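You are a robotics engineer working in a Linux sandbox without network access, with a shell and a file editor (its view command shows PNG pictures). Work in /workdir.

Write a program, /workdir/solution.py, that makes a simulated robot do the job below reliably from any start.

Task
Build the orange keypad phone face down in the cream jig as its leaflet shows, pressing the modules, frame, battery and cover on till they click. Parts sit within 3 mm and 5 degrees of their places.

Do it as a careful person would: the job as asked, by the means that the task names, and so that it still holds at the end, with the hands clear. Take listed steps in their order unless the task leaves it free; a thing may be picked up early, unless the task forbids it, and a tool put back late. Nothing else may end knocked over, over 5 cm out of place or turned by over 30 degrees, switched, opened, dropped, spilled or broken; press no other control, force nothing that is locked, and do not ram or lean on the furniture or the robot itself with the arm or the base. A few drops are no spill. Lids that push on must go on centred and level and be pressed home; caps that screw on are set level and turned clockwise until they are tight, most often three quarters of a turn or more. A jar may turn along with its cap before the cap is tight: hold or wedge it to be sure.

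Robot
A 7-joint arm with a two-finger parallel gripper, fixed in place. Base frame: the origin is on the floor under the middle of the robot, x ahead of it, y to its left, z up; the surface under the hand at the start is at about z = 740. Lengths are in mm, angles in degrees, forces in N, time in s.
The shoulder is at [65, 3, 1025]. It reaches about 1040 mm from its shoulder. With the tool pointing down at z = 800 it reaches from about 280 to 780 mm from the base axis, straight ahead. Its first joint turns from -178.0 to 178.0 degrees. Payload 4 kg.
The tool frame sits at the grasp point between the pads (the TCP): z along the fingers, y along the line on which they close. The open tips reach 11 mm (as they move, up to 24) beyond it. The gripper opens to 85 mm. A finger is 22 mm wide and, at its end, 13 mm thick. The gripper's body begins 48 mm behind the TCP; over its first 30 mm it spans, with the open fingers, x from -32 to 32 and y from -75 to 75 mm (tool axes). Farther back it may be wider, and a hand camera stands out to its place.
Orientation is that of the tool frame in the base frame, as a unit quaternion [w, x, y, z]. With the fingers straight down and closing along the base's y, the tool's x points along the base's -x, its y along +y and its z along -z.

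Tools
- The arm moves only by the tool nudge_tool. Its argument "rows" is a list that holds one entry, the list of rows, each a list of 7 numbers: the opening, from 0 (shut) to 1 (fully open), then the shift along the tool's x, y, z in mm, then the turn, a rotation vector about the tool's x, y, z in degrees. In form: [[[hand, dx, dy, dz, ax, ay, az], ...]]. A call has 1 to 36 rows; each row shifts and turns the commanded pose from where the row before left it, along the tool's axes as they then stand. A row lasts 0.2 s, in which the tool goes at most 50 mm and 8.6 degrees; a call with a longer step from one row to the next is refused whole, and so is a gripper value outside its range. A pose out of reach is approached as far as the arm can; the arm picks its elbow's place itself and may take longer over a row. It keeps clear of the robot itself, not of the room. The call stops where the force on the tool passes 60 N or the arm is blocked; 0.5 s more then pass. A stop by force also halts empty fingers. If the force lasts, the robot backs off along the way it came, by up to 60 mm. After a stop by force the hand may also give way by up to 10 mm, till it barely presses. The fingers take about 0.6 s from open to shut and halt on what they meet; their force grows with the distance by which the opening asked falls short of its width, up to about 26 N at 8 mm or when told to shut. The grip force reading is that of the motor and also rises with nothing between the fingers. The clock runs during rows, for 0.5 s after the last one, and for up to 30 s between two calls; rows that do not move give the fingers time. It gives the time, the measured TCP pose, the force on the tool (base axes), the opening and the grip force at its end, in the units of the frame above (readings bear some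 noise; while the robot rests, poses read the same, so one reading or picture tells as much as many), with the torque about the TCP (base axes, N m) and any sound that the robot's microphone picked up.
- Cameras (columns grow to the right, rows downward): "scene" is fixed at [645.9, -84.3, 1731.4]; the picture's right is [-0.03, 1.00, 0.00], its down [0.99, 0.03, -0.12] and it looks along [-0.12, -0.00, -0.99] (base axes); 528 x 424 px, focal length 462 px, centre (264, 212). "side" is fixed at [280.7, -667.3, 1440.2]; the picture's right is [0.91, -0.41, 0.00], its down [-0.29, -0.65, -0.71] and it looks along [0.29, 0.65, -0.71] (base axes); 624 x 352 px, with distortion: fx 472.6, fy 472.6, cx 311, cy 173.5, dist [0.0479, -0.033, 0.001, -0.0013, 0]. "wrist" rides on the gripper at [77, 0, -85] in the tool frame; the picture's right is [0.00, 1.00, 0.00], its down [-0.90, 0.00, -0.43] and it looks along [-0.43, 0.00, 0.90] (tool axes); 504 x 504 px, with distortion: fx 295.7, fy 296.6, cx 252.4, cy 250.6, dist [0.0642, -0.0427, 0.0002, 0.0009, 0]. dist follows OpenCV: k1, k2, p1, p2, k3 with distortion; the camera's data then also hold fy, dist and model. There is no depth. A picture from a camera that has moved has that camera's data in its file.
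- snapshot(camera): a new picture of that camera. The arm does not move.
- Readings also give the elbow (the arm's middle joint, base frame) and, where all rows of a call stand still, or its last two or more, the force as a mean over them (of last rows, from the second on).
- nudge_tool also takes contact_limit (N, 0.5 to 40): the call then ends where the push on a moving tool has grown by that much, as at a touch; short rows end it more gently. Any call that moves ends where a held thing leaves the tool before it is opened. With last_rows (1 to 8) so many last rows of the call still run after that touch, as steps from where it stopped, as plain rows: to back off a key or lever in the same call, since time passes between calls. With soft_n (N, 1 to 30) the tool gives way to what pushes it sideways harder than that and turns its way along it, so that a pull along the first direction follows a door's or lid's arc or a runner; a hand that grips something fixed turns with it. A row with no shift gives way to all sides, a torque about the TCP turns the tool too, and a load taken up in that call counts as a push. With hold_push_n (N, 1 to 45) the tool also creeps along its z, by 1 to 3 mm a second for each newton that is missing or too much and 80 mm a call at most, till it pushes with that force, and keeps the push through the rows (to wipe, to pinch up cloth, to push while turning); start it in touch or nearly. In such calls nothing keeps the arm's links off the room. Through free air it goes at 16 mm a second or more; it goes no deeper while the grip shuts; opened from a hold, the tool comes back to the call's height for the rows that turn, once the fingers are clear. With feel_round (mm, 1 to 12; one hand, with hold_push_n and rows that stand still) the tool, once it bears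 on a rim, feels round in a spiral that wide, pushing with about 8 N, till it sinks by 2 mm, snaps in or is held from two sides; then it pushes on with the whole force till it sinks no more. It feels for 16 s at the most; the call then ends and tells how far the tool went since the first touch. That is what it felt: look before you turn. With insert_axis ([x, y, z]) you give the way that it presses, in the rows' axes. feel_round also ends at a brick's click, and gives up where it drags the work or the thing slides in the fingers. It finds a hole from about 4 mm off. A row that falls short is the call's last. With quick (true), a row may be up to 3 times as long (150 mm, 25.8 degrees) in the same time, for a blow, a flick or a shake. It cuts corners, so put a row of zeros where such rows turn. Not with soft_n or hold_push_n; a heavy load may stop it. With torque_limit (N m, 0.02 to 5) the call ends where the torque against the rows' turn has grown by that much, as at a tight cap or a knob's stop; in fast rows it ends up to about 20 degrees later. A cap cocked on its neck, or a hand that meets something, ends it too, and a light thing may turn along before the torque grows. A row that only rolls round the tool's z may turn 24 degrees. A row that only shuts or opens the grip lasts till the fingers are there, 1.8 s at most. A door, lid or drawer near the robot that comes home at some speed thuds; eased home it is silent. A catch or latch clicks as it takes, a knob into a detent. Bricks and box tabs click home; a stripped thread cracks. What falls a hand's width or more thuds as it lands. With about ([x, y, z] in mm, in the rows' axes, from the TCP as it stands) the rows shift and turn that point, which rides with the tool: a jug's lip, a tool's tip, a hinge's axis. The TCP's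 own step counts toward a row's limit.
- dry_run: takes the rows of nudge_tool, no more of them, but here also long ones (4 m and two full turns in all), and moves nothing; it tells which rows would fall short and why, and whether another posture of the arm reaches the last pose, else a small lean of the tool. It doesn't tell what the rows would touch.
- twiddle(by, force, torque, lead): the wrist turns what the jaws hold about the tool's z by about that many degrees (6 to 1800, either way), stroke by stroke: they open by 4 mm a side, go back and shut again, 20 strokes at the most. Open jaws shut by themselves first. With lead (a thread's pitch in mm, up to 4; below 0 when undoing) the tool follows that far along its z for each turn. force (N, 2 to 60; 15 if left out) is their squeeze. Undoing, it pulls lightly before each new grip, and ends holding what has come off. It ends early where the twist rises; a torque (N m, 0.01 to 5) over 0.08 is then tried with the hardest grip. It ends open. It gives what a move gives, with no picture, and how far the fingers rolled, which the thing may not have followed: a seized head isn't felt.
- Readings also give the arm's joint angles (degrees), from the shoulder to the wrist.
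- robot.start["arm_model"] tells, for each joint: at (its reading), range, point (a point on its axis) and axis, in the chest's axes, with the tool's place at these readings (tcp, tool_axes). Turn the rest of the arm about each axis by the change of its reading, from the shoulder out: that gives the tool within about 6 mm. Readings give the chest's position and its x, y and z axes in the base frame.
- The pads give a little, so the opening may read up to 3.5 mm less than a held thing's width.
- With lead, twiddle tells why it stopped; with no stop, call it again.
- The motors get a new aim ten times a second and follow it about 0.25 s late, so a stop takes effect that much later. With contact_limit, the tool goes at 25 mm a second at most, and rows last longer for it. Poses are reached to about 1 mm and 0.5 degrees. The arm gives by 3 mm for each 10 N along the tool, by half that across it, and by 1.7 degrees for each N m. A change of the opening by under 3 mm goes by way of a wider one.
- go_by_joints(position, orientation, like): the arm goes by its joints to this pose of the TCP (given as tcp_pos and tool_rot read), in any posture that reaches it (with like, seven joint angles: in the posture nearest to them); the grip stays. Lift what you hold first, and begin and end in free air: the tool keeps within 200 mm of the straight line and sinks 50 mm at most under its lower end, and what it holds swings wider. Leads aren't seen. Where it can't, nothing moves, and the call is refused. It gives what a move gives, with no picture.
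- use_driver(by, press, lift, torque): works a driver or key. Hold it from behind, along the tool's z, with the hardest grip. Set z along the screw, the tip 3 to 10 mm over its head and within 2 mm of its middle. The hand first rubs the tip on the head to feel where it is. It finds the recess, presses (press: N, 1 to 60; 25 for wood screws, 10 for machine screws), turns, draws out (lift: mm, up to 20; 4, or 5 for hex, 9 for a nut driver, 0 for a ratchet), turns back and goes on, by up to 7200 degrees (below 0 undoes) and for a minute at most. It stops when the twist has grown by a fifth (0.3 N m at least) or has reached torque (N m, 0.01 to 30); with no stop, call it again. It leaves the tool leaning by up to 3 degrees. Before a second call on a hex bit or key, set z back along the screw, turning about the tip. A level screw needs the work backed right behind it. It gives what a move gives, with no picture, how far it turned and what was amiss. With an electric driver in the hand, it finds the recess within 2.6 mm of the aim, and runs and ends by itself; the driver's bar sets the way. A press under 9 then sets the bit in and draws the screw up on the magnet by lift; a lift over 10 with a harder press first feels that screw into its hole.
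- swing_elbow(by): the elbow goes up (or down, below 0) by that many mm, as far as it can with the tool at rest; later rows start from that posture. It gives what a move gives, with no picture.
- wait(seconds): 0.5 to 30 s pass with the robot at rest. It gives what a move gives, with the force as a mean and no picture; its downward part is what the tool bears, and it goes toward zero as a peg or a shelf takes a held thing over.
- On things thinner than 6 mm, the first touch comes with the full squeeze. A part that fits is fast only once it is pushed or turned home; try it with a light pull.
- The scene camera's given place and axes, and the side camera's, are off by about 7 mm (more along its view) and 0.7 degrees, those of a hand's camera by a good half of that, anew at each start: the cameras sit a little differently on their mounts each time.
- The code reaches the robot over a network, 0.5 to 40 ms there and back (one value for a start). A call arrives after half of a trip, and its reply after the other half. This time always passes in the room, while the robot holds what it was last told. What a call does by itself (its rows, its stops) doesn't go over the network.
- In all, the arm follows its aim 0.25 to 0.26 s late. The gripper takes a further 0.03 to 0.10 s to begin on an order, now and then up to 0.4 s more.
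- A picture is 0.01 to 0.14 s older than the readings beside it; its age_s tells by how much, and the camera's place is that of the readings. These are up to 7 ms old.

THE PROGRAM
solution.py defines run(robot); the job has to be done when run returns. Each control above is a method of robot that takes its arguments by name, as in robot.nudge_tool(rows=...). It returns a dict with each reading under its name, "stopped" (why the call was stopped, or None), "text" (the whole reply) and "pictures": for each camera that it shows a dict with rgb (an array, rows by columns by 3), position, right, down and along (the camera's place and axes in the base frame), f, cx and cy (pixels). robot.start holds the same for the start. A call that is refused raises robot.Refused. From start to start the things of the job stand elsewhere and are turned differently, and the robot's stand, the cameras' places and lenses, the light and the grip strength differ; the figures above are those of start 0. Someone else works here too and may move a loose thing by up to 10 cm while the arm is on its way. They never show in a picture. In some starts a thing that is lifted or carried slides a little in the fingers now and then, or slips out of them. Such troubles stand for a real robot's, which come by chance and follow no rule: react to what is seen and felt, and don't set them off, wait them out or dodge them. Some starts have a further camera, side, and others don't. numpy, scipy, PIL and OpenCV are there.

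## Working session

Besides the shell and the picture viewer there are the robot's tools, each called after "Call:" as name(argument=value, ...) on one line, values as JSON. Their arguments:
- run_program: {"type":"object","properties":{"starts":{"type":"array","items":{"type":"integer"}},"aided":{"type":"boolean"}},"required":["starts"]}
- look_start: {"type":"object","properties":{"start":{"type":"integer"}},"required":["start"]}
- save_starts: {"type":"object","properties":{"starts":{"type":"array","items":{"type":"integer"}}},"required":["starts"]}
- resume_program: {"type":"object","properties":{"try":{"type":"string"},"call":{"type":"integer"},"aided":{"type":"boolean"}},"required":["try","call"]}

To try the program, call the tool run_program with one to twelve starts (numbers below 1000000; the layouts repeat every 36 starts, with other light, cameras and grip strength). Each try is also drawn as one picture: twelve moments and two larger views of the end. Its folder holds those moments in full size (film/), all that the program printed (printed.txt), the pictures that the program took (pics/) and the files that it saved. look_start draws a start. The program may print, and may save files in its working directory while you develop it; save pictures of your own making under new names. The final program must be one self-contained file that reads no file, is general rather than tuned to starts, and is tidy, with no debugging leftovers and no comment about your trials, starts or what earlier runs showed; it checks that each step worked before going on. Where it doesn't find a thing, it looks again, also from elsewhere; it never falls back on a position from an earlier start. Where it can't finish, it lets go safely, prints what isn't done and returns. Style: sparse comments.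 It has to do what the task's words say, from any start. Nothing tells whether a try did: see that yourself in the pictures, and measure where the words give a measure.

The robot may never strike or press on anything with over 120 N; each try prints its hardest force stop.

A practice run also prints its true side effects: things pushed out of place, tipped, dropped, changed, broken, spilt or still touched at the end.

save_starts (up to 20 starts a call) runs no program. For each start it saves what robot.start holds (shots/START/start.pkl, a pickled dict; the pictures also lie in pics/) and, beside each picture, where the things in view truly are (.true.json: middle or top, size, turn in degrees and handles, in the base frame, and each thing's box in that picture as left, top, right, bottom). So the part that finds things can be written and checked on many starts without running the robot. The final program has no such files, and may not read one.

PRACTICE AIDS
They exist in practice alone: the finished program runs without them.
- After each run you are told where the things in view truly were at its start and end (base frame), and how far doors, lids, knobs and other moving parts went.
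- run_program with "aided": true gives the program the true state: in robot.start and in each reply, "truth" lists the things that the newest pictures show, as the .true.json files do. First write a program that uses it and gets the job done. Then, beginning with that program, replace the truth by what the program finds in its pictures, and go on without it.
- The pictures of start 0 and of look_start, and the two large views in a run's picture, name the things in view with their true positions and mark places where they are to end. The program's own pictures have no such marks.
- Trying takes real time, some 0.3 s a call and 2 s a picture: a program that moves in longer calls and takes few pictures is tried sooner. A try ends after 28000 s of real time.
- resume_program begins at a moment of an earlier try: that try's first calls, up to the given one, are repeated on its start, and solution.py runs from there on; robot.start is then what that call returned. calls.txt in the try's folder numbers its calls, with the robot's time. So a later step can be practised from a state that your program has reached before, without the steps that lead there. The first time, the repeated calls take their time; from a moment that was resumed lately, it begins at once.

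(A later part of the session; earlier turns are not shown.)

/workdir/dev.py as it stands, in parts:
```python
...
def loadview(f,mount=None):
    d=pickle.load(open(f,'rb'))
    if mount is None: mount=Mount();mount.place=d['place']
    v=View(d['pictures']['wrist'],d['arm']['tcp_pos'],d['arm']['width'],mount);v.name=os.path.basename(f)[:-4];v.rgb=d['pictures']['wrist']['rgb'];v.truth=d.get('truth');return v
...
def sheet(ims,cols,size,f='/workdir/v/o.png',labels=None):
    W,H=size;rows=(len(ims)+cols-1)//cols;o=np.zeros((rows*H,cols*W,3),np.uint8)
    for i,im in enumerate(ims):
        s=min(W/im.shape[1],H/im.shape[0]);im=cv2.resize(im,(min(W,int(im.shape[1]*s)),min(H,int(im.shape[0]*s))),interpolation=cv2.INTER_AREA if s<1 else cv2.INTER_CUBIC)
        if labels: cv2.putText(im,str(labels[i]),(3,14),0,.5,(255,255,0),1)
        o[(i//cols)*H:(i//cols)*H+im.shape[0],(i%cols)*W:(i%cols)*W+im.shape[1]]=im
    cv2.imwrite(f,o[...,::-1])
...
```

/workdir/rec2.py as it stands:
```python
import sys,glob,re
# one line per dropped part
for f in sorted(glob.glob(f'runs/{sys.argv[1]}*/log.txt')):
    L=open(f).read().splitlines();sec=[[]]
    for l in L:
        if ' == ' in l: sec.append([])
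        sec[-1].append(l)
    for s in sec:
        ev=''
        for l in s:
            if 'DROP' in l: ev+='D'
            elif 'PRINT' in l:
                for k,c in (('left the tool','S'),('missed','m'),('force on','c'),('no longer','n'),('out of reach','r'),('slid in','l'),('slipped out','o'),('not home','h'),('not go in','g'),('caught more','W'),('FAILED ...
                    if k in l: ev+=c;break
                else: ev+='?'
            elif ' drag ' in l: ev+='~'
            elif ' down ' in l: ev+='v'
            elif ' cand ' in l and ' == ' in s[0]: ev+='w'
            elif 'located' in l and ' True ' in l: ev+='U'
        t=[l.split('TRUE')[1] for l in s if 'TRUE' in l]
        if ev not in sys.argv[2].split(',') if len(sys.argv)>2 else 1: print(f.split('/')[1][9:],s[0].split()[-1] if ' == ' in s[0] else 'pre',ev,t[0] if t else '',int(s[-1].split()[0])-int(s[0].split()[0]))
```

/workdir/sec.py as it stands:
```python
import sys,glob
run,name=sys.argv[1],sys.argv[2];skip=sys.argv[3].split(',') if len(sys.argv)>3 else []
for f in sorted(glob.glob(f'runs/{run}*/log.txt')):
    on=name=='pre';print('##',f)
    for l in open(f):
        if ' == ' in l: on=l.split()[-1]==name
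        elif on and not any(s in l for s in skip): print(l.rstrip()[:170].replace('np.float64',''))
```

Call:
run_program(starts=[33,35,6,7], aided=true)

```text
start 33: the program ran to its end; ended at 2081 s after 1317 calls; force stops 0; side effects: none; picture: runs/033_start33/film.png
truly, at the start (base frame, mm): front housing middle [522.0, 258.0, 757.0], turned -81.0 degrees; rubber keypad middle [466.0, -120.0, 755.0], turned -74.0 degrees; display module middle [484.0, -198.0, 754.0], turned -81.0 degrees; earpiece middle [594.0, -74.0, 754.0], turned -72.0 degrees; main board middle [537.0, 169.0, 754.0], turned -83.0 degrees; round loudspeaker middle [539.0, -102.0, 755.0], turned -77.0 degrees; camera block middle [636.0, -121.0, 756.0], turned -71.0 degrees; torch lamp middle [647.0, -171.0, 756.0], turned -77.0 degrees; buzzer motor middle [642.0, -63.0, 755.0], turned -82.0 degrees; middle frame middle [551.0, 63.0, 756.0], turned -88.0 degrees; block battery middle [567.0, -178.0, 757.0], turned -73.0 degrees; battery cover middle [695.0, 195.0, 754.0], turned -81.0 degrees; push button middle [505.0, 405.0, 757.0], turned -90.0 degrees; port bung middle [471.0, 439.0, 757.0], turned -87.0 degrees; charge display middle [539.0, 443.0, 757.0], turned -94.0 degrees; shell board middle [609.0, 227.0, 746.0], turned -81.0 degrees
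truly, at the end (base frame, mm): front housing middle [565.0, 34.0, 753.0], turned -90.0 degrees; rubber keypad middle [466.0, -120.0, 755.0], turned -74.0 degrees; display module middle [484.0, -198.0, 754.0], turned -81.0 degrees; earpiece middle [594.0, -74.0, 754.0], turned -72.0 degrees; main board middle [551.0, 101.0, 747.0], turned -81.0 degrees; round loudspeaker middle [539.0, -102.0, 755.0], turned -77.0 degrees; camera block middle [636.0, -121.0, 756.0], turned -71.0 degrees; torch lamp middle [647.0, -171.0, 756.0], turned -77.0 degrees; buzzer motor middle [642.0, -63.0, 755.0], turned -82.0 degrees; middle frame middle [565.0, 34.0, 760.0], turned -91.0 degrees; block battery middle [567.0, -178.0, 757.0], turned -73.0 degrees; battery cover middle [578.0, 99.0, 750.0], turned -88.0 degrees; shell board middle [609.0, 227.0, 746.0], turned -81.0 degrees; module board middle [567.0, -137.0, 746.0], turned -77.0 degrees; power bank sleeve middle [685.0, 395.0, 781.0], turned -87.0 degrees; keypad phone leaflet middle [936.0, 120.0, 873.0], turned -77.0 degrees
FAILED the board could not be fitted
FAILED the cover could not be fitted
built

start 35: the program ran to its end; ended at 1959 s after 1160 calls; force stops 0; side effects: kp board on the floor; picture: runs/033_start35/film.png
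truly, at the start (base frame, mm): front housing middle [541.0, 234.0, 757.0], turned -89.0 degrees; rubber keypad middle [485.0, -161.0, 755.0], turned -92.0 degrees; display module middle [479.0, -240.0, 754.0], turned -99.0 degrees; earpiece middle [621.0, -157.0, 754.0], turned -90.0 degrees; main board middle [542.0, 144.0, 754.0], turned -91.0 degrees; round loudspeaker middle [560.0, -167.0, 755.0], turned -95.0 degrees; camera block middle [646.0, -214.0, 756.0], turned -89.0 degrees; torch lamp middle [642.0, -266.0, 756.0], turned -95.0 degrees; buzzer motor middle [671.0, -161.0, 755.0], turned -100.0 degrees; middle frame middle [633.0, -45.0, 754.0], turned 177.0 degrees; block battery middle [563.0, -247.0, 757.0], turned -91.0 degrees; battery cover middle [702.0, 146.0, 754.0], turned -89.0 degrees; module board middle [577.0, -208.0, 746.0], turned -95.0 degrees; shell board middle [621.0, 190.0, 746.0], turned -89.0 degrees
truly, at the end (base frame, mm): front housing middle [565.0, -16.0, 753.0], turned -90.0 degrees; rubber keypad middle [485.0, -161.0, 755.0], turned -92.0 degrees; display module middle [479.0, -240.0, 754.0], turned -99.0 degrees; earpiece middle [621.0, -157.0, 754.0], turned -90.0 degrees; main board middle [383.0, 13.0, 2.0], turned 16.0 degrees; round loudspeaker middle [560.0, -167.0, 755.0], turned -95.0 degrees; camera block middle [646.0, -214.0, 756.0], turned -89.0 degrees; torch lamp middle [642.0, -266.0, 756.0], turned -95.0 degrees; buzzer motor middle [671.0, -161.0, 755.0], turned -100.0 degrees; middle frame middle [565.0, -16.0, 760.0], turned -90.0 degrees; block battery middle [563.0, -247.0, 757.0], turned -91.0 degrees; battery cover middle [565.0, -16.0, 767.0], turned -91.0 degrees; module board middle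 [577.0, -208.0, 746.0], turned -95.0 degrees; shell board middle [621.0, 190.0, 746.0], turned -89.0 degrees; push button middle [505.0, 355.0, 757.0], turned -90.0 degrees; power bank sleeve middle [685.0, 345.0, 781.0], turned -87.0 degrees
FAILED the board could not be fitted
built

start 6: the program ran to its end; ended at 1975 s after 1218 calls; force stops 0; side effects: kp board on the floor; picture: runs/033_start6/film.png
truly, at the start (base frame, mm): front housing middle [497.0, 233.0, 757.0], turned -90.0 degrees; rubber keypad middle [413.0, -155.0, 755.0], turned -88.0 degrees; display module middle [412.0, -235.0, 754.0], turned -95.0 degrees; earpiece middle [548.0, -142.0, 754.0], turned -86.0 degrees; main board middle [498.0, 143.0, 754.0], turned -92.0 degrees; round loudspeaker middle [488.0, -156.0, 755.0], turned -91.0 degrees; camera block middle [578.0, -197.0, 756.0], turned -85.0 degrees; torch lamp middle [577.0, -249.0, 756.0], turned -91.0 degrees; buzzer motor middle [598.0, -142.0, 755.0], turned -96.0 degrees; middle frame middle [421.0, 13.0, 754.0], turned 55.0 degrees; block battery middle [497.0, -236.0, 757.0], turned -87.0 degrees; battery cover middle [658.0, 144.0, 754.0], turned -90.0 degrees; module board middle [508.0, -196.0, 746.0], turned -91.0 degrees
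truly, at the end (base frame, mm): front housing middle [515.0, -15.0, 753.0], turned -90.0 degrees; rubber keypad middle [413.0, -155.0, 755.0], turned -88.0 degrees; display module middle [412.0, -235.0, 754.0], turned -95.0 degrees; earpiece middle [548.0, -142.0, 754.0], turned -86.0 degrees; main board middle [266.0, -145.0, 2.0], turned 1.0 degrees; round loudspeaker middle [488.0, -156.0, 755.0], turned -91.0 degrees; camera block middle [578.0, -197.0, 756.0], turned -85.0 degrees; torch lamp middle [577.0, -249.0, 756.0], turned -91.0 degrees; buzzer motor middle [598.0, -142.0, 755.0], turned -96.0 degrees; middle frame middle [515.0, -15.0, 760.0], turned -90.0 degrees; block battery middle [497.0, -236.0, 757.0], turned -87.0 degrees; battery cover middle [515.0, -15.0, 767.0], turned -90.0 degrees; module board middle [508.0, -196.0, 746.0], turned -91.0 degrees; shell board middle [578.0, 189.0, 746.0], turned -90.0 degrees; push button middle [455.0, 355.0, 757.0], turned -90.0 degrees; keypad phone leaflet middle [868.0, 3.0, 873.0], turned -84.0 degrees
FAILED the board could not be fitted
built

start 7: the program ran to its end; ended at 2068 s after 1257 calls; force stops 0; side effects: none; picture: runs/033_start7/film.png
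truly, at the start (base frame, mm): front housing middle [603.0, 194.0, 757.0], turned -85.0 degrees; rubber keypad middle [586.0, -160.0, 755.0], turned -87.0 degrees; display module middle [585.0, -240.0, 754.0], turned -94.0 degrees; earpiece middle [721.0, -145.0, 754.0], turned -85.0 degrees; main board middle [610.0, 105.0, 754.0], turned -87.0 degrees; round loudspeaker middle [661.0, -160.0, 755.0], turned -90.0 degrees; camera block middle [751.0, -201.0, 756.0], turned -84.0 degrees; torch lamp middle [750.0, -253.0, 756.0], turned -90.0 degrees; buzzer motor middle [771.0, -146.0, 755.0], turned -95.0 degrees; middle frame middle [776.0, 252.0, 754.0], turned -80.0 degrees; block battery middle [670.0, -240.0, 757.0], turned -86.0 degrees; battery cover middle [770.0, 117.0, 754.0], turned -85.0 degrees; shell board middle [687.0, 156.0, 746.0], turned -85.0 degrees; module board middle [681.0, -200.0, 746.0], turned -90.0 degrees; port bung middle [571.0, 389.0, 757.0], turned -87.0 degrees
truly, at the end (base frame, mm): front housing middle [665.0, -15.0, 753.0], turned -90.0 degrees; rubber keypad middle [586.0, -160.0, 755.0], turned -87.0 degrees; display module middle [585.0, -240.0, 754.0], turned -94.0 degrees; earpiece middle [721.0, -145.0, 754.0], turned -85.0 degrees; main board middle [540.0, 57.0, 745.0], turned -90.0 degrees; round loudspeaker middle [661.0, -160.0, 755.0], turned -90.0 degrees; camera block middle [751.0, -201.0, 756.0], turned -84.0 degrees; torch lamp middle [750.0, -253.0, 756.0], turned -90.0 degrees; buzzer motor middle [771.0, -146.0, 755.0], turned -95.0 degrees; middle frame middle [665.0, -15.0, 760.0], turned -90.0 degrees; block battery middle [670.0, -240.0, 757.0], turned -86.0 degrees; battery cover middle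 [603.0, 195.0, 751.0], turned -86.0 degrees; shell board middle [689.0, 172.0, 746.0], turned -90.0 degrees; push button middle [605.0, 355.0, 757.0], turned -90.0 degrees; port bung middle [571.0, 389.0, 757.0], turned -87.0 degrees; charge display middle [639.0, 393.0, 757.0], turned -94.0 degrees
FAILED the board could not be fitted
FAILED the cover could not be fitted
built
```

```bash
cd /workdir && sed -i "s/' drag ' in l/' shove ' in l/" rec2.py && python rec2.py 033 ''; python sec.py 033_start33 board stereo,cand,measured,'!',before,located | cut -c1-130 | head -90
```

```text
33 pre v  [683.0, 284.0, 755.0] -81.0 3 [745.0, 766.0] 58
33 housing DvDD  [527.0, 238.0, 757.0] -82.0 0 [752.0, 762.0] 108
33 board DDmmm~mm~mm~mm~mm~mm~m FAIL  [539.0, 170.0, 754.0] -82.0 0 [752.0, 755.0] 463
33 frame DD  [683.0, 285.0, 755.0] -81.0 3 [745.0, 766.0] 81
33 cover mm~DmvD~mm~mm~mm~mm~mm~mm~m FAIL  [693.0, 191.0, 753.0] -82.0 1 [749.0, 757.0] 584
35 pre v  [698.0, 235.0, 756.0] -89.0 2 [747.0, 766.0] 62
35 housing DDmSvwDS  [542.0, 228.0, 757.0] -89.0 0 [752.0, 762.0] 193
35 board DDmm~mmmmmm~m~~mmmmmm FAIL  [542.0, 139.0, 754.0] -91.0 0 [752.0, 755.0] 466
35 frame DvDv  [698.0, 235.0, 756.0] -89.0 2 [747.0, 766.0] 145
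35 cover DS~vDvDDv  [620.0, 49.0, 747.0] -88.0 10 [740.0, 755.0] 272
6 pre v  [655.0, 236.0, 756.0] -90.0 2 [747.0, 766.0] 61
6 housing DvDD  [507.0, 85.0, 748.0] -90.0 7 [740.0, 757.0] 137
6 board oSDDvDvwDom~wmm~mm~~mmmmmmm FAIL  [498.0, 143.0, 754.0] -92.0 0 [752.0, 755.0] 588
6 frame DD  [655.0, 236.0, 756.0] -90.0 2 [747.0, 766.0] 85
6 cover D~vDmvDD~Smv  [590.0, 70.0, 742.0] -91.0 0 [740.0, 744.0] 325
7 pre v  [764.0, 208.0, 755.0] -85.0 3 [745.0, 766.0] 58
7 housing DDDv  [610.0, 177.0, 757.0] -85.0 0 [752.0, 762.0] 136
7 board DvD~mm~mm~mm~mm~mm~mm~m FAIL  [615.0, 98.0, 754.0] -87.0 0 [752.0, 755.0] 456
7 frame vDD  [772.0, 218.0, 755.0] -90.0 3 [745.0, 766.0] 134
7 cover D~m~mmmmmmmmm~mm~m~mv FAIL  [726.0, 67.0, 745.0] -87.0 6 [740.0, 751.0] 451
## runs/033_start33/log.txt
 194 p035   grip (0, 0.0, 0.0, -1.2, 50.6, 0.0, 0.0) True cost 2.0 bite 2.2
 203 p036   shut 50.6 [ 0.02 -0.04  0.19] [-0.27 -0.39 -0.34]
 207 p036   DROP board 5 0.2
 215 p038   TRUE [539.0, 170.0, 754.0] -82.0 0 [752.0, 755.0]
 215 p038   grip (0, 0.0, 0.0, -1.2, 50.6, 0.0, 0.0) True cost 2.0 bite 2.2
 228 p039   shut 50.5 [-0.09 -0.02  0.12] [-0.5   0.03 -0.14]
 232 p039   DROP board 9 0.1
 240 p041   TRUE [552.0, 99.0, 748.0] -87.0 4 [745.0, 752.0]
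 240 p041   grip (0, 0.0, 26.6, 1.2, 28.4, 0.0, 0.0) False cost 15.0 bite 1.2
 249 p042   sound True [-0.4  0.5  0.6] 770.3
 252 p042   sound True [ 0.  -0.4  0. ] 771.2
 255 p042   shut 19.9 [-0.12  0.01  1.94] [-0.02 -0.48 -1.47]
 258 p042 PRINT the grip on the board missed
 266 p044   TRUE [552.0, 98.0, 747.0] -84.0 10 [740.0, 754.0]
 266 p044   grip (0, 0.0, -6.9, 3.5, 27.8, 0.0, 5.0) False cost 28.3 bite 0.0
 273 p045   sound True [ 0.6 -0.8  0.8] 771.0
 276 p045   sound True [0.1 0.3 0.3] 772.0
 279 p045   shut 20.0 [ 0.22 -0.47  1.65] [ 0.58  0.12 -0.2 ]
 282 p045 PRINT the grip on the board missed
 290 p047   TRUE [552.0, 99.0, 747.0] -83.0 9 [740.0, 754.0]
 290 p047   grip (0, 0.0, -20.0, -1.2, 50.6, 0.0, 4.5) False cost 29.0 bite 0.0
 297 p048   sound True [ 0.  -0.4  0.4] 768.4
 300 p048   sound True [-0.8  0.3  1.1] 770.2
 303 p048   shut 42.0 [0.42 0.9  1.51] [-1.12  0.38  0.73]
 306 p048 PRINT the grip on the board missed
 314 p050   TRUE [552.0, 99.0, 747.0] -82.0 9 [740.0, 754.0]
 314 p050   grip (0, 0.0, -38.0, -1.2, 50.6, 0.0, 4.5) False cost 29.8 bite 0.0
 314 p050   shove [-48.57  -6.45   0.  ] (626.65 108.58 764.80 | -0.0 -0.0 7.57) 16.1 35.6
 317 p050   sound True [1.3 0.5 1. ] 764.0
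 328 p052   TRUE [545.0, 98.0, 747.0] -82.0 10 [740.0, 754.0]
 328 p052   grip (0, 0.0, 38.0, -1.2, 50.6, 0.0, 5.0) False cost 30.1 bite 0.0
 336 p053   sound True [-0.4 -0.8  0.6] 767.4
 339 p053   sound False [ 0.3 -0.1 -0.3] 768.6
 341 p053   shut 41.1 [-0.13  0.12  0.29] [-0.85  0.81  1.71]
 344 p053 PRINT the grip on the board missed
 353 p055   TRUE [545.0, 100.0, 747.0] -80.0 9 [740.0, 754.0]
 353 p055   grip (0, 0.0, -54.0, -1.2, 50.6, 0.0, 0.0) False cost 30.6 bite 0.0
 361 p056   sound False [ 0.1 -0.2  0.2] 769.6
 364 p056   shut 41.2 [ 0.12 -0.03  0.15] [ 0.64 -0.36  0.86]
 367 p056 PRINT the grip on the board missed
 375 p058   TRUE [545.0, 100.0, 747.0] -80.0 9 [740.0, 754.0]
 375 p058   grip (0, 0.0, 54.0, -1.2, 50.6, 0.0, 4.5) False cost 30.8 bite 0.0
 375 p058   shove [-48.3   -8.23   0.  ] (618.40 112.37 764.80 | -0.0 0.0 9.67) 16.1 35.6
 378 p058   sound False [-0.1 -1.3 -1. ] 764.7
 389 p060   TRUE [544.0, 100.0, 747.0] -80.0 9 [740.0, 754.0]
 389 p060   grip (0, 0.0, 26.6, 5.5, 28.4, 0.0, 9.0) False cost 31.0 bite 0.0
 396 p061   sound False [0.6 0.  0.8] 771.8
 399 p061   shut 19.8 [ 0.13 -0.33  0.68] [ 0.05 -0.49  0.35]
 402 p061 PRINT the grip on the board missed
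 410 p063   TRUE [545.0, 98.0, 747.0] -83.0 10 [740.0, 754.0]
 410 p063   grip (0, 0.0, 0.0, -1.2, 50.6, 0.0, 5.0) False cost 32.3 bite 0.0
 417 p064   sound True [-0.1 -0.3 -0.4] 770.6
 420 p064   sound False [-0.5  0.3 -0.3] 770.5
 422 p064   shut 42.2 [-0.12 -0.14  0.13] [-0.57  0.31  0.51]
 425 p064 PRINT the grip on the board missed
 433 p066   TRUE [545.0, 98.0, 747.0] -82.0 9 [740.0, 754.0]
 433 p066   grip (0, 0.0, -20.0, -1.2, 50.6, 0.0, 4.5) False cost 32.8 bite 0.0
 433 p066   shove [-41.61  -5.72   0.  ] (619.45 107.95 764.80 | -0.0 0.0 7.83) 15.9 35.6
 436 p066   sound False [-0.1 -0.1  0.3] 764.5
 447 p068   TRUE [545.0, 98.0, 747.0] -82.0 9 [740.0, 754.0]
 447 p068   grip (0, 0.0, -6.9, 2.7, 27.8, 8.0, 0.0) False cost 33.4 bite 0.0
 454 p069   sound True [ 0.7 -0.7  0.8] 772.9
 457 p069   sound False [-0.2  0.  -0.5] 772.7
 459 p069   shut 19.8 [-0.16  0.03  0.05] [-1.37 -0.75  1.31]
 462 p069 PRINT the grip on the board missed
 470 p071   TRUE [545.0, 98.0, 747.0] -82.0 9 [740.0, 754.0]
 470 p071   grip (0, 0.0, -38.0, -1.2, 50.6, 0.0, 4.5) False cost 33.8 bite 0.0
 478 p072   sound True [-0.1 -0.1 -0.2] 770.1
 481 p072   sound True [-0.1  0.   0.6] 772.0
 484 p072   shut 41.7 [-0.11 -0.63  1.8 ] [ 0.96  1.61 -0.63]
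 487 p072 PRINT the grip on the board missed
 495 p074   TRUE [545.0, 98.0, 747.0] -82.0 9 [740.0, 754.0]
 495 p074   grip (0, 0.0, 20.0, -1.2, 50.6, 12.0, 4.5) False cost 34.2 bite 0.0
 495 p074   shove [-41.61  -5.71   0.  ] (619.42 108.22 764.80 | -0.0 0.0 7.81) 15.9 35.6
 498 p074   sound True [0.4 0.2 1. ] 763.9
 509 p076   TRUE [545.0, 98.0, 747.0] -82.0 9 [740.0, 754.0]
 509 p076   grip (0, 0.0, 38.0, -1.2, 50.6, 0.0, 4.5) False cost 34.1 bite 0.0
 515 p077   sound True [-0.6  0.4 -0.2] 767.0
 518 p077   sound False [-0.3  0.2 -0.5] 768.6
 520 p077   shut 41.7 [0.17 0.85 1.19] [ 0.09 -0.78  0.83]
 523 p077 PRINT the grip on the board missed
 531 p079   TRUE [545.0, 98.0, 747.0] -82.0 9 [740.0, 754.0]
 531 p079   grip (0, 0.0, -54.0, -1.2, 50.6, 0.0, 9.0) False cost 34.4 bite 0.0
 538 p080   sound True [-0.6 -0.3  0.1] 772.9
 541 p080   sound True [0.4 0.5 0. ] 774.8
 544 p080   shut 41.6 [-0.14 -0.7   1.52] [-0.21 -0.31 -0.64]
 547 p080 PRINT the grip on the board missed
 555 p082   TRUE [545.0, 98.0, 747.0] -82.0 9 [740.0, 754.0]
 555 p082   grip (0, 0.0, 54.0, -1.2, 50.6, 0.0, 4.5) False cost 34.8 bite 0.0
```

```bash
cd /workdir && grep -A4 " shove " runs/033_start33/log.txt | grep -v "stereo\|measured" | cut -c1-330 | head -24; python sec.py 033_start35 board stereo,cand,measured,'!',before,located,sound | cut -c1-130 | head -70
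```

```text
 314 p050   shove [-48.57  -6.45   0.  ] (626.65 108.58 764.80 | -0.0 -0.0 7.57) 16.1 35.6
 317 p050     ! ["stopped in row 10: the force on the tool changed by as much as was asked; the commanded pose now lies on the row's line, as far along as the tool got"] stopped in row 10: the force on the tool changed by as much as was asked; the commanded pose now lies on the row's line, as far along as the tool got [627.1 108
 317 p050   sound True [1.3 0.5 1. ] 764.0
 319 p050     ! ["stopped in row 7: the force on the tool changed by as much as was asked; the commanded pose now lies on the row's line, as far along as the tool got"] stopped in row 7: the force on the tool changed by as much as was asked; the commanded pose now lies on the row's line, as far along as the tool got [614.5 106.7
--
 375 p058   shove [-48.3   -8.23   0.  ] (618.40 112.37 764.80 | -0.0 0.0 9.67) 16.1 35.6
 378 p058   sound False [-0.1 -1.3 -1. ] 764.7
 380 p058     ! ["stopped in row 4: the force on the tool changed by as much as was asked; the commanded pose now lies on the row's line, as far along as the tool got"] stopped in row 4: the force on the tool changed by as much as was asked; the commanded pose now lies on the row's line, as far along as the tool got [612.7 113.6
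--
 433 p066   shove [-41.61  -5.72   0.  ] (619.45 107.95 764.80 | -0.0 0.0 7.83) 15.9 35.6
 436 p066   sound False [-0.1 -0.1  0.3] 764.5
 438 p066     ! ["stopped in row 5: the force on the tool changed by as much as was asked; the commanded pose now lies on the row's line, as far along as the tool got"] stopped in row 5: the force on the tool changed by as much as was asked; the commanded pose now lies on the row's line, as far along as the tool got [614.7 106.2
--
 495 p074   shove [-41.61  -5.71   0.  ] (619.42 108.22 764.80 | -0.0 0.0 7.81) 15.9 35.6
 498 p074     ! ["stopped in row 10: the force on the tool changed by as much as was asked; the commanded pose now lies on the row's line, as far along as the tool got"] stopped in row 10: the force on the tool changed by as much as was asked; the commanded pose now lies on the row's line, as far along as the tool got [620.9 107
 498 p074   sound True [0.4 0.2 1. ] 763.9
 500 p074     ! ["stopped in row 5: the force on the tool changed by as much as was asked; the commanded pose now lies on the row's line, as far along as the tool got"] stopped in row 5: the force on the tool changed by as much as was asked; the commanded pose now lies on the row's line, as far along as the tool got [614.5 106.7
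--
 555 p082   shove [-41.62  -5.65   0.  ] (619.43 108.08 764.80 | -0.0 -0.0 7.73) 15.9 35.6
 558 p082     ! ["stopped in row 8: the force on the tool changed by as much as was asked; the commanded pose now lies on the row's line, as far along as the tool got"] stopped in row 8: the force on the tool changed by as much as was asked; the commanded pose now lies on the row's line, as far along as the tool got [620.3 108.5
 558 p082   sound True [-0.1  0.1  0.8] 763.9
 560 p082     ! ["stopped in row 5: the force on the tool changed by as much as was asked; the commanded pose now lies on the row's line, as far along as the tool got"] stopped in row 5: the force on the tool changed by as much as was asked; the commanded pose now lies on the row's line, as far along as the tool got [614.5 107.7
--
 612 p090   shove [-48.31  -8.17   0.  ] (618.44 112.44 764.80 | -0.0 0.0 9.60) 16.1 35.6
## runs/033_start35/log.txt
 282 p049   grip (0, 0.0, 0.0, -1.2, 50.6, 0.0, 0.0) True cost 2.0 bite 2.2
 295 p050   shut 50.4 [-0.15 -0.02  0.1 ] [ 0.15  0.11 -0.44]
 299 p050   DROP board 6 0.0
 307 p052   TRUE [542.0, 139.0, 754.0] -91.0 0 [752.0, 755.0]
 307 p052   grip (0, 0.0, 0.0, -1.2, 50.6, 0.0, 0.0) True cost 2.0 bite 2.2
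 316 p053   shut 50.1 [-0.06 -0.02 -0.16] [-0.41 -0.58 -0.34]
 320 p053   DROP board 10 0.1
 328 p055   TRUE [555.0, 44.0, 747.0] -89.0 12 [740.0, 754.0]
 328 p055   grip (0, 0.0, 26.6, 2.0, 28.4, 4.0, 0.0) False cost 18.1 bite 1.0
 341 p056   shut 19.9 [0.02 0.33 2.06] [ 0.46  0.24 -2.26]
 344 p056 PRINT the grip on the board missed
 352 p058   TRUE [555.0, 44.0, 747.0] -90.0 12 [740.0, 754.0]
 352 p058   grip (0, 0.0, 26.6, 2.0, 28.4, -4.0, 0.0) False cost 18.3 bite 1.2
 365 p059   shut 20.1 [0.1  0.22 1.71] [-0.92  0.11 -2.24]
 368 p059 PRINT the grip on the board missed
 376 p061   TRUE [554.0, 44.0, 747.0] -90.0 12 [740.0, 754.0]
 376 p061   grip (0, 0.0, -6.9, 1.2, 27.8, 0.0, 0.0) False cost 18.7 bite 0.8
 376 p061   shove [-49.     0.06   0.  ] (629.42 48.19 764.90 | -0.0 -0.0 -0.07) 17.1 35.6
 390 p063   TRUE [504.0, 54.0, 746.0] -91.0 9 [740.0, 752.0]
 390 p063   grip (0, 0.0, 26.6, 2.0, 28.4, 4.0, 0.0) False cost 22.3 bite 1.2
 402 p064   shut 19.2 [0.03 0.11 2.21] [ 1.2   1.11 -2.62]
 405 p064 PRINT the grip on the board missed
 413 p066   TRUE [504.0, 55.0, 746.0] -91.0 9 [740.0, 752.0]
 413 p066   grip (0, 0.0, -6.9, 1.2, 27.8, 0.0, 0.0) False cost 22.6 bite 0.8
 422 p067   shut 18.4 [0.26 0.45 2.26] [ 1.12 -1.04 -1.18]
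 425 p067 PRINT the grip on the board missed
 433 p069   TRUE [504.0, 54.0, 746.0] -91.0 9 [740.0, 752.0]
 433 p069   grip (0, 0.0, -6.9, 2.7, 27.8, 8.0, 0.0) False cost 27.2 bite 0.6
 448 p070   shut 19.6 [-0.37  0.31  2.04] [ 0.1  -2.99 -1.73]
 451 p070 PRINT the grip on the board missed
 459 p072   TRUE [504.0, 54.0, 746.0] -92.0 9 [740.0, 752.0]
 459 p072   grip (0, 0.0, 26.6, 2.0, 28.4, -4.0, 0.0) False cost 24.3 bite 1.2
 474 p073   shut 17.4 [ 0.21 -0.24  2.46] [ 0.16 -0.62 -2.37]
 477 p073 PRINT the grip on the board missed
 485 p075   TRUE [504.0, 55.0, 746.0] -92.0 9 [740.0, 752.0]
 485 p075   grip (0, 0.0, -6.9, 1.2, 27.8, 0.0, 0.0) False cost 26.7 bite 1.0
 497 p076   shut 19.6 [-0.13  0.05  1.77] [ 0.9   0.57 -1.63]
 500 p076 PRINT the grip on the board missed
 508 p078   TRUE [503.0, 54.0, 746.0] -91.0 9 [740.0, 752.0]
 508 p078   grip (0, 0.0, -20.0, -1.2, 50.6, 0.0, 5.0) False cost 27.7 bite 0.0
 521 p079   shut 41.5 [-0.08 -1.3   2.2 ] [ 0.02  0.59 -3.38]
 524 p079 PRINT the grip on the board missed
 532 p081   TRUE [503.0, 54.0, 746.0] -91.0 9 [740.0, 752.0]
 532 p081   grip (0, 0.0, -38.0, -1.2, 50.6, 0.0, 5.0) False cost 28.3 bite 0.0
 532 p081   shove [-7.    0.13  0.  ] (577.94 53.07 764.90 | -0.0 0.0 -1.03) 14.5 14.2
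 546 p083   TRUE [496.0, 55.0, 746.0] -91.0 9 [740.0, 752.0]
 546 p083   grip (0, 0.0, 26.6, 2.0, 28.4, 4.0, 0.0) False cost 28.3 bite 1.2
 559 p084   shut 17.9 [-0.18  0.27  1.88] [-0.33  0.32 -2.75]
 562 p084 PRINT the grip on the board missed
 570 p086   TRUE [496.0, 55.0, 746.0] -91.0 9 [740.0, 752.0]
 570 p086   grip (0, 0.0, -6.9, 2.7, 27.8, -8.0, 0.0) False cost 29.2 bite 0.8
 570 p086   shove [-7.   0.1  0. ] (571.44 53.62 764.90 | -0.0 -0.0 -0.83) 14.5 14.2
 584 p088   TRUE [489.0, 55.0, 746.0] -91.0 9 [740.0, 752.0]
 584 p088   grip (0, 0.0, 54.0, -1.2, 50.6, 0.0, 0.0) False cost 29.3 bite 0.0
 584 p088   shove [0.06 7.   0.  ] (484.43 13.88 772.10 | -0.0 0.0 89.51) 15.2 14.4
 598 p090   TRUE [489.0, 55.0, 746.0] -91.0 9 [740.0, 752.0]
 598 p090   grip (0, 0.0, 38.0, -1.2, 50.6, -4.0, 0.0) False cost 30.0 bite 0.0
 611 p091   shut 41.9 [-0.15  0.53  1.4 ] [0.29 0.12 0.06]
 614 p091 PRINT the grip on the board missed
 622 p093   TRUE [488.0, 55.0, 746.0] -93.0 9 [740.0, 752.0]
 622 p093   grip (0, 0.0, -38.0, -1.2, 50.6, -12.0, 9.0) False cost 27.0 bite 0.6
 634 p094   shut 55.5 [-0.25 -0.3   2.87] [-0.34  1.86 -1.88]
 637 p094 PRINT the grip on the board missed
 646 p096   TRUE [488.0, 56.0, 746.0] -94.0 9 [740.0, 752.0]
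 646 p096   grip (0, 0.0, 26.6, 2.0, 28.4, -4.0, 0.0) False cost 30.3 bite 1.2
 661 p097   shut 19.8 [-0.09 -0.15  1.75] [ 0.32 -0.43 -1.96]
 664 p097 PRINT the grip on the board missed
 672 p099   TRUE [488.0, 60.0, 746.0] -93.0 8 [740.0, 751.0]
 672 p099   grip (0, 0.0, 38.0, -1.2, 50.6, 0.0, 9.0) False cost 32.5 bite 0.0
```

```bash
cd /workdir && python - <<'E'
from dev import *
F=['033_start33/041','033_start33/042','033_start33/044','033_start33/052']
sheet([loadview(f'runs/{f}.pkl').rgb for f in F],4,(480,480),labels=F)
E
```

```text
(no output)
```

View /workdir/v/o.png

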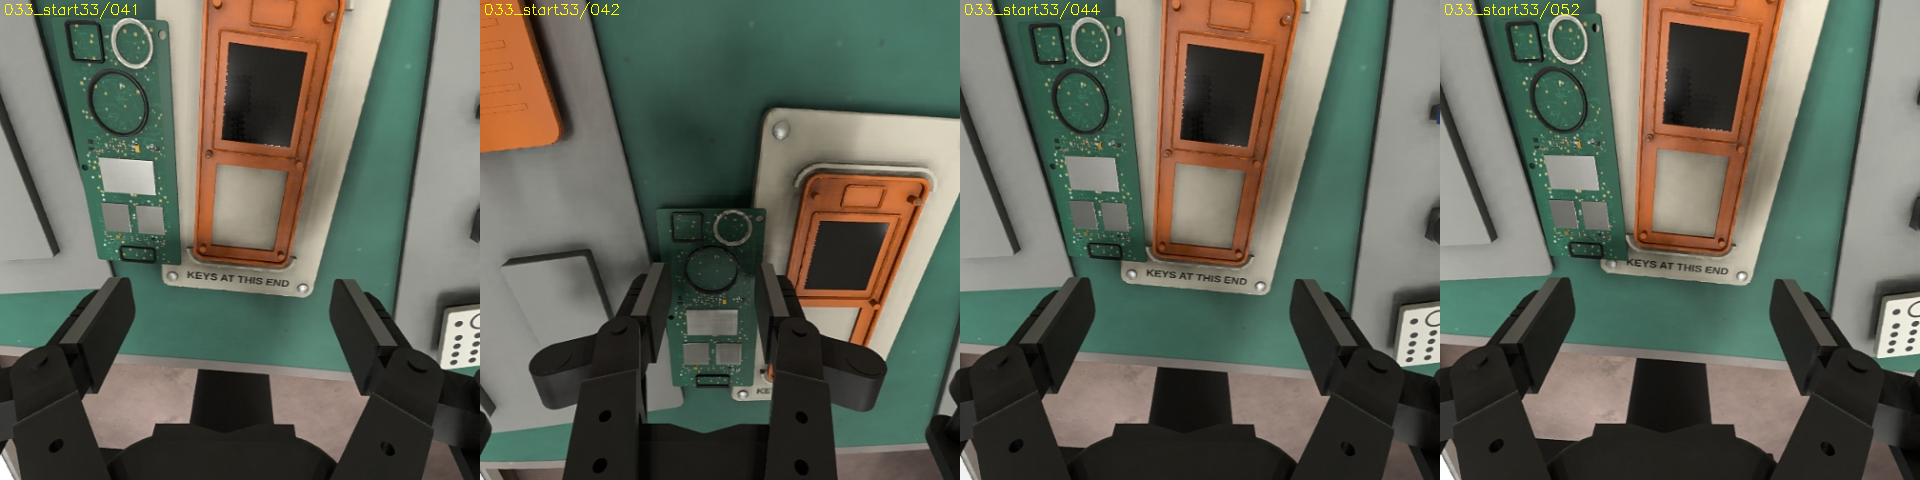

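```bash
cd /workdir && python sec.py 033_start35 board stereo,cand,measured,before,located,sound,'stopped in row' | cut -c1-150 | tail -22;  python sec.py 033_start6 board stereo,cand,measured,before,located,sound,'stopped in row' | cut -c1-150 | tail -n +8 | grep -v missed
```

```text
 622 p093   grip (0, 0.0, -38.0, -1.2, 50.6, -12.0, 9.0) False cost 27.0 bite 0.6
 634 p094   shut 55.5 [-0.25 -0.3   2.87] [-0.34  1.86 -1.88]
 637 p094 PRINT the grip on the board missed
 646 p096   TRUE [488.0, 56.0, 746.0] -94.0 9 [740.0, 752.0]
 646 p096   grip (0, 0.0, 26.6, 2.0, 28.4, -4.0, 0.0) False cost 30.3 bite 1.2
 661 p097   shut 19.8 [-0.09 -0.15  1.75] [ 0.32 -0.43 -1.96]
 664 p097 PRINT the grip on the board missed
 672 p099   TRUE [488.0, 60.0, 746.0] -93.0 8 [740.0, 751.0]
 672 p099   grip (0, 0.0, 38.0, -1.2, 50.6, 0.0, 9.0) False cost 32.5 bite 0.0
 684 p100   shut 41.9 [-0.06 -0.91  2.06] [-0.13 -0.22 -1.36]
 687 p100 PRINT the grip on the board missed
 695 p102   TRUE [489.0, 61.0, 742.0] -91.0 0 [740.0, 743.0]
 695 p102   grip (0, 0.0, -54.0, -1.2, 50.6, 0.0, 0.0) False cost 26.3 bite 0.8
 701 p104   TRUE [489.0, 61.0, 742.0] -91.0 0 [740.0, 743.0]
 701 p104   grip (0, 0.0, -38.0, -1.2, 50.6, 0.0, 0.0) False cost 27.5 bite 0.8
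 713 p105   shut 42.0 [-0.21  0.08  2.65] [ 0.43 -1.52 -2.34]
 716 p105 PRINT the grip on the board missed
 724 p107   TRUE [489.0, 60.0, 742.0] -90.0 0 [740.0, 743.0]
 724 p107   grip (0, 0.0, -54.0, -1.2, 50.6, 0.0, 0.0) False cost 30.3 bite 0.8
 737 p108   shut 42.0 [-0.31 -0.17  2.53] [ 0.15  0.4  -2.04]
 740 p108 PRINT the grip on the board missed
 742 p108 PRINT FAILED the board could not be fitted
 258 p041   DROP board 5 0.0
 266 p043   TRUE [498.0, 143.0, 754.0] -91.0 0 [752.0, 755.0]
 266 p043   grip (0, 0.0, 0.0, -1.2, 50.6, 0.0, 0.0) True cost 2.0 bite 2.2
 281 p044   shut 50.6 [ 0.08 -0.17  0.26] [-0.19  0.12  0.16]
 285 p044   DROP board 6 0.1
 293 p046   TRUE [499.0, 133.0, 754.0] -91.0 0 [752.0, 755.0]
 293 p046   grip (0, 0.0, -54.0, -1.2, 50.6, 8.0, 0.0) False cost 9.7 bite 2.8
 303 p047   shut 50.4 [-0.19 -0.11  1.12] [ 0.68 -0.08 -0.36]
 306 p047   weigh [ 0.14 -0.08 -0.31]
 310 p047   down (-0.21 -0.35 0.10 | 0.0 -0.3 0.10) 50.4
 321 p049   TRUE [499.0, 143.0, 754.0] -91.0 0 [752.0, 755.0]
 321 p049   grip (0, 0.0, 0.0, -1.2, 50.6, 0.0, 0.0) True cost 2.0 bite 2.2
 328 p050   shut 50.5 [ 0.07 -0.07  0.14] [ 0.38  0.   -0.34]
 332 p050   DROP board 16 0.0
 340 p052   TRUE [514.0, 2.0, 758.0] -90.0 12 [752.0, 765.0]
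 340 p052   grip (0, 0.0, 26.6, 1.2, 28.4, 0.0, 0.0) False cost 15.0 bite 1.2
 353 p053   shut 28.1 [ 0.06 -0.11  1.56] [ 0.46  0.7  -0.26]
 356 p053   weigh [ 0.13 -0.13 -0.38]
 360 p053   down (-1.29 0.85 1.99 | 0.1 0.1 0.01) 20.0
 386 p060   TRUE [496.0, 143.0, 754.0] -92.0 0 [752.0, 755.0]
 386 p060   grip (0, 0.0, 0.0, -1.2, 50.6, 0.0, 0.0) True cost 2.0 bite 2.2
 394 p061   shut 50.5 [-0.05 -0.03  0.05] [ 0.49  0.28 -0.04]
 398 p061   DROP board 11 0.1
 406 p063   TRUE [510.0, 38.0, 748.0] -90.0 15 [740.0, 756.0]
 406 p063   grip (0, 0.0, 26.6, 2.0, 28.4, 4.0, 0.0) False cost 16.3 bite 1.2
 419 p064   shut 26.6 [0.19 0.12 2.2 ] [ 1.35 -0.64 -2.04]
 421 p064 PRINT the board slipped out
 429 p066   TRUE [510.0, 38.0, 748.0] -90.0 15 [740.0, 756.0]
 429 p066   grip (0, 0.0, 26.6, 2.0, 28.4, -4.0, 0.0) False cost 18.3 bite 1.2
 442 p067   shut 24.8 [-0.08  0.29  2.35] [-0.49 -0.31 -2.02]
 453 p069   TRUE [510.0, 39.0, 748.0] -90.0 15 [740.0, 756.0]
 453 p069   grip (0, 0.0, -6.9, 1.2, 27.8, 0.0, 0.0) False cost 18.6 bite 0.8
 453 p069   shove [126.     0.86   0.  ] (435.07 33.87 772.10 | -0.0 -0.0 0.39) 20.4 38.3
 483 p076   TRUE [527.0, 46.0, 747.0] -88.0 11 [740.0, 754.0]
 483 p076   grip (0, 0.0, -6.9, 1.2, 27.8, 0.0, 0.0) False cost 20.7 bite 1.0
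 496 p077   shut 19.3 [-0.02  0.39  1.55] [ 0.6   0.54 -1.79]
 507 p079   TRUE [527.0, 47.0, 747.0] -89.0 11 [740.0, 753.0]
 507 p079   grip (0, 0.0, 26.6, 2.0, 28.4, 4.0, 0.0) False cost 22.3 bite 1.2
 520 p080   shut 19.6 [ 0.02 -0.09  1.89] [ 0.62 -0.14 -2.41]
 531 p082   TRUE [527.0, 48.0, 746.0] -90.0 11 [740.0, 753.0]
 531 p082   grip (0, 0.0, 26.6, 2.0, 28.4, -4.0, 0.0) False cost 24.3 bite 1.2
 531 p082   shove [-70.    -0.33   0.  ] (601.88 47.86 764.90 | -0.0 -0.0 0.27) 17.0 35.6
 545 p084   TRUE [496.0, 53.0, 746.0] -90.0 10 [740.0, 752.0]
 545 p084   grip (0, 0.0, -6.9, 1.2, 27.8, 0.0, 0.0) False cost 24.7 bite 1.0
 562 p085   shut 19.0 [-0.36  0.11  1.53] [-0.87  0.32 -1.92]
 573 p087   TRUE [497.0, 53.0, 746.0] -90.0 10 [740.0, 752.0]
 573 p087   grip (0, 0.0, -6.9, 2.7, 27.8, 8.0, 0.0) False cost 27.2 bite 0.8
 588 p088   shut 19.0 [-0.06  0.07  1.61] [ 0.43 -0.49 -1.31]
 599 p090   TRUE [497.0, 53.0, 746.0] -90.0 10 [740.0, 752.0]
 599 p090   grip (0, 0.0, 26.6, 2.0, 28.4, 4.0, 0.0) False cost 28.3 bite 1.2
 599 p090   shove [-42.    -0.03   0.  ] (571.44 52.90 764.90 | -0.0 0.0 0.04) 15.9 35.6
 613 p092   TRUE [453.0, 56.0, 746.0] -90.0 9 [740.0, 751.0]
 613 p092   grip (0, 0.0, -54.0, -1.2, 50.6, -12.0, 9.0) False cost 25.7 bite 0.6
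 613 p092   shove [-7.   -0.04  0.  ] (528.15 56.41 764.90 | -0.0 0.0 0.33) 14.5 14.2
 627 p094   TRUE [445.0, 57.0, 746.0] -90.0 9 [740.0, 751.0]
 627 p094   grip (0, 0.0, -38.0, -1.2, 50.6, -12.0, 9.0) False cost 24.9 bite 0.6
 638 p095   shut 41.8 [-0.64 -1.86  3.67] [ 0.85 -0.65 -1.68]
 649 p097   TRUE [445.0, 62.0, 742.0] -90.0 0 [740.0, 743.0]
 649 p097   grip (0, 0.0, -38.0, -1.2, 50.6, 0.0, 0.0) False cost 21.4 bite 0.8
 655 p099   TRUE [445.0, 62.0, 742.0] -90.0 0 [740.0, 743.0]
 655 p099   grip (0, 0.0, -38.0, -1.2, 50.6, 0.0, 0.0) False cost 25.4 bite 0.8
 665 p100   shut 41.9 [-0.36  0.08  3.27] [ 0.89 -0.92 -1.34]
 676 p102   TRUE [445.0, 68.0, 742.0] -91.0 0 [740.0, 743.0]
 676 p102   grip (0, 0.0, -54.0, -1.2, 50.6, 0.0, 0.0) False cost 26.0 bite 0.8
 690 p103   shut 41.8 [ 0.06 -0.17  2.4 ] [-0.3  -0.54 -1.84]
 701 p105   TRUE [445.0, 71.0, 742.0] -93.0 0 [740.0, 743.0]
 701 p105   grip (0, 0.0, -38.0, -1.2, 50.6, 0.0, 0.0) False cost 28.7 bite 0.8
 707 p107   TRUE [445.0, 71.0, 742.0] -93.0 0 [740.0, 743.0]
 707 p107   grip (0, 0.0, -54.0, -1.2, 50.6, 0.0, 0.0) False cost 29.5 bite 0.8
 723 p108   shut 46.3 [-0.36 -0.09  3.35] [-0.61  0.49 -1.34]
 734 p110   TRUE [445.0, 72.0, 742.0] -94.0 0 [740.0, 743.0]
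 734 p110   grip (0, 0.0, -20.0, -1.2, 50.6, 4.0, 0.0) False cost 30.9 bite 0.0
 747 p111   shut 42.0 [-0.04  0.39  1.2 ] [0.29 0.67 0.94]
 758 p113   TRUE [445.0, 72.0, 742.0] -94.0 0 [740.0, 743.0]
 758 p113   grip (0, 0.0, 54.0, -1.2, 50.6, 0.0, 0.0) False cost 31.5 bite 0.0
 770 p114   shut 41.2 [0.01 0.25 1.13] [-0.31 -0.08  2.16]
 781 p116   TRUE [445.0, 72.0, 742.0] -94.0 0 [740.0, 743.0]
 781 p116   grip (0, 0.0, -54.0, -1.2, 50.6, -8.0, 0.0) False cost 32.4 bite 0.6
 787 p118   TRUE [445.0, 72.0, 742.0] -94.0 0 [740.0, 743.0]
 787 p118   grip (0, 0.0, 38.0, -1.2, 50.6, -4.0, 0.0) False cost 32.4 bite 0.0
 802 p119   shut 41.9 [-0.03  0.03 -0.09] [-0.33  0.68 -0.  ]
 807 p119 PRINT FAILED the board could not be fitted
```

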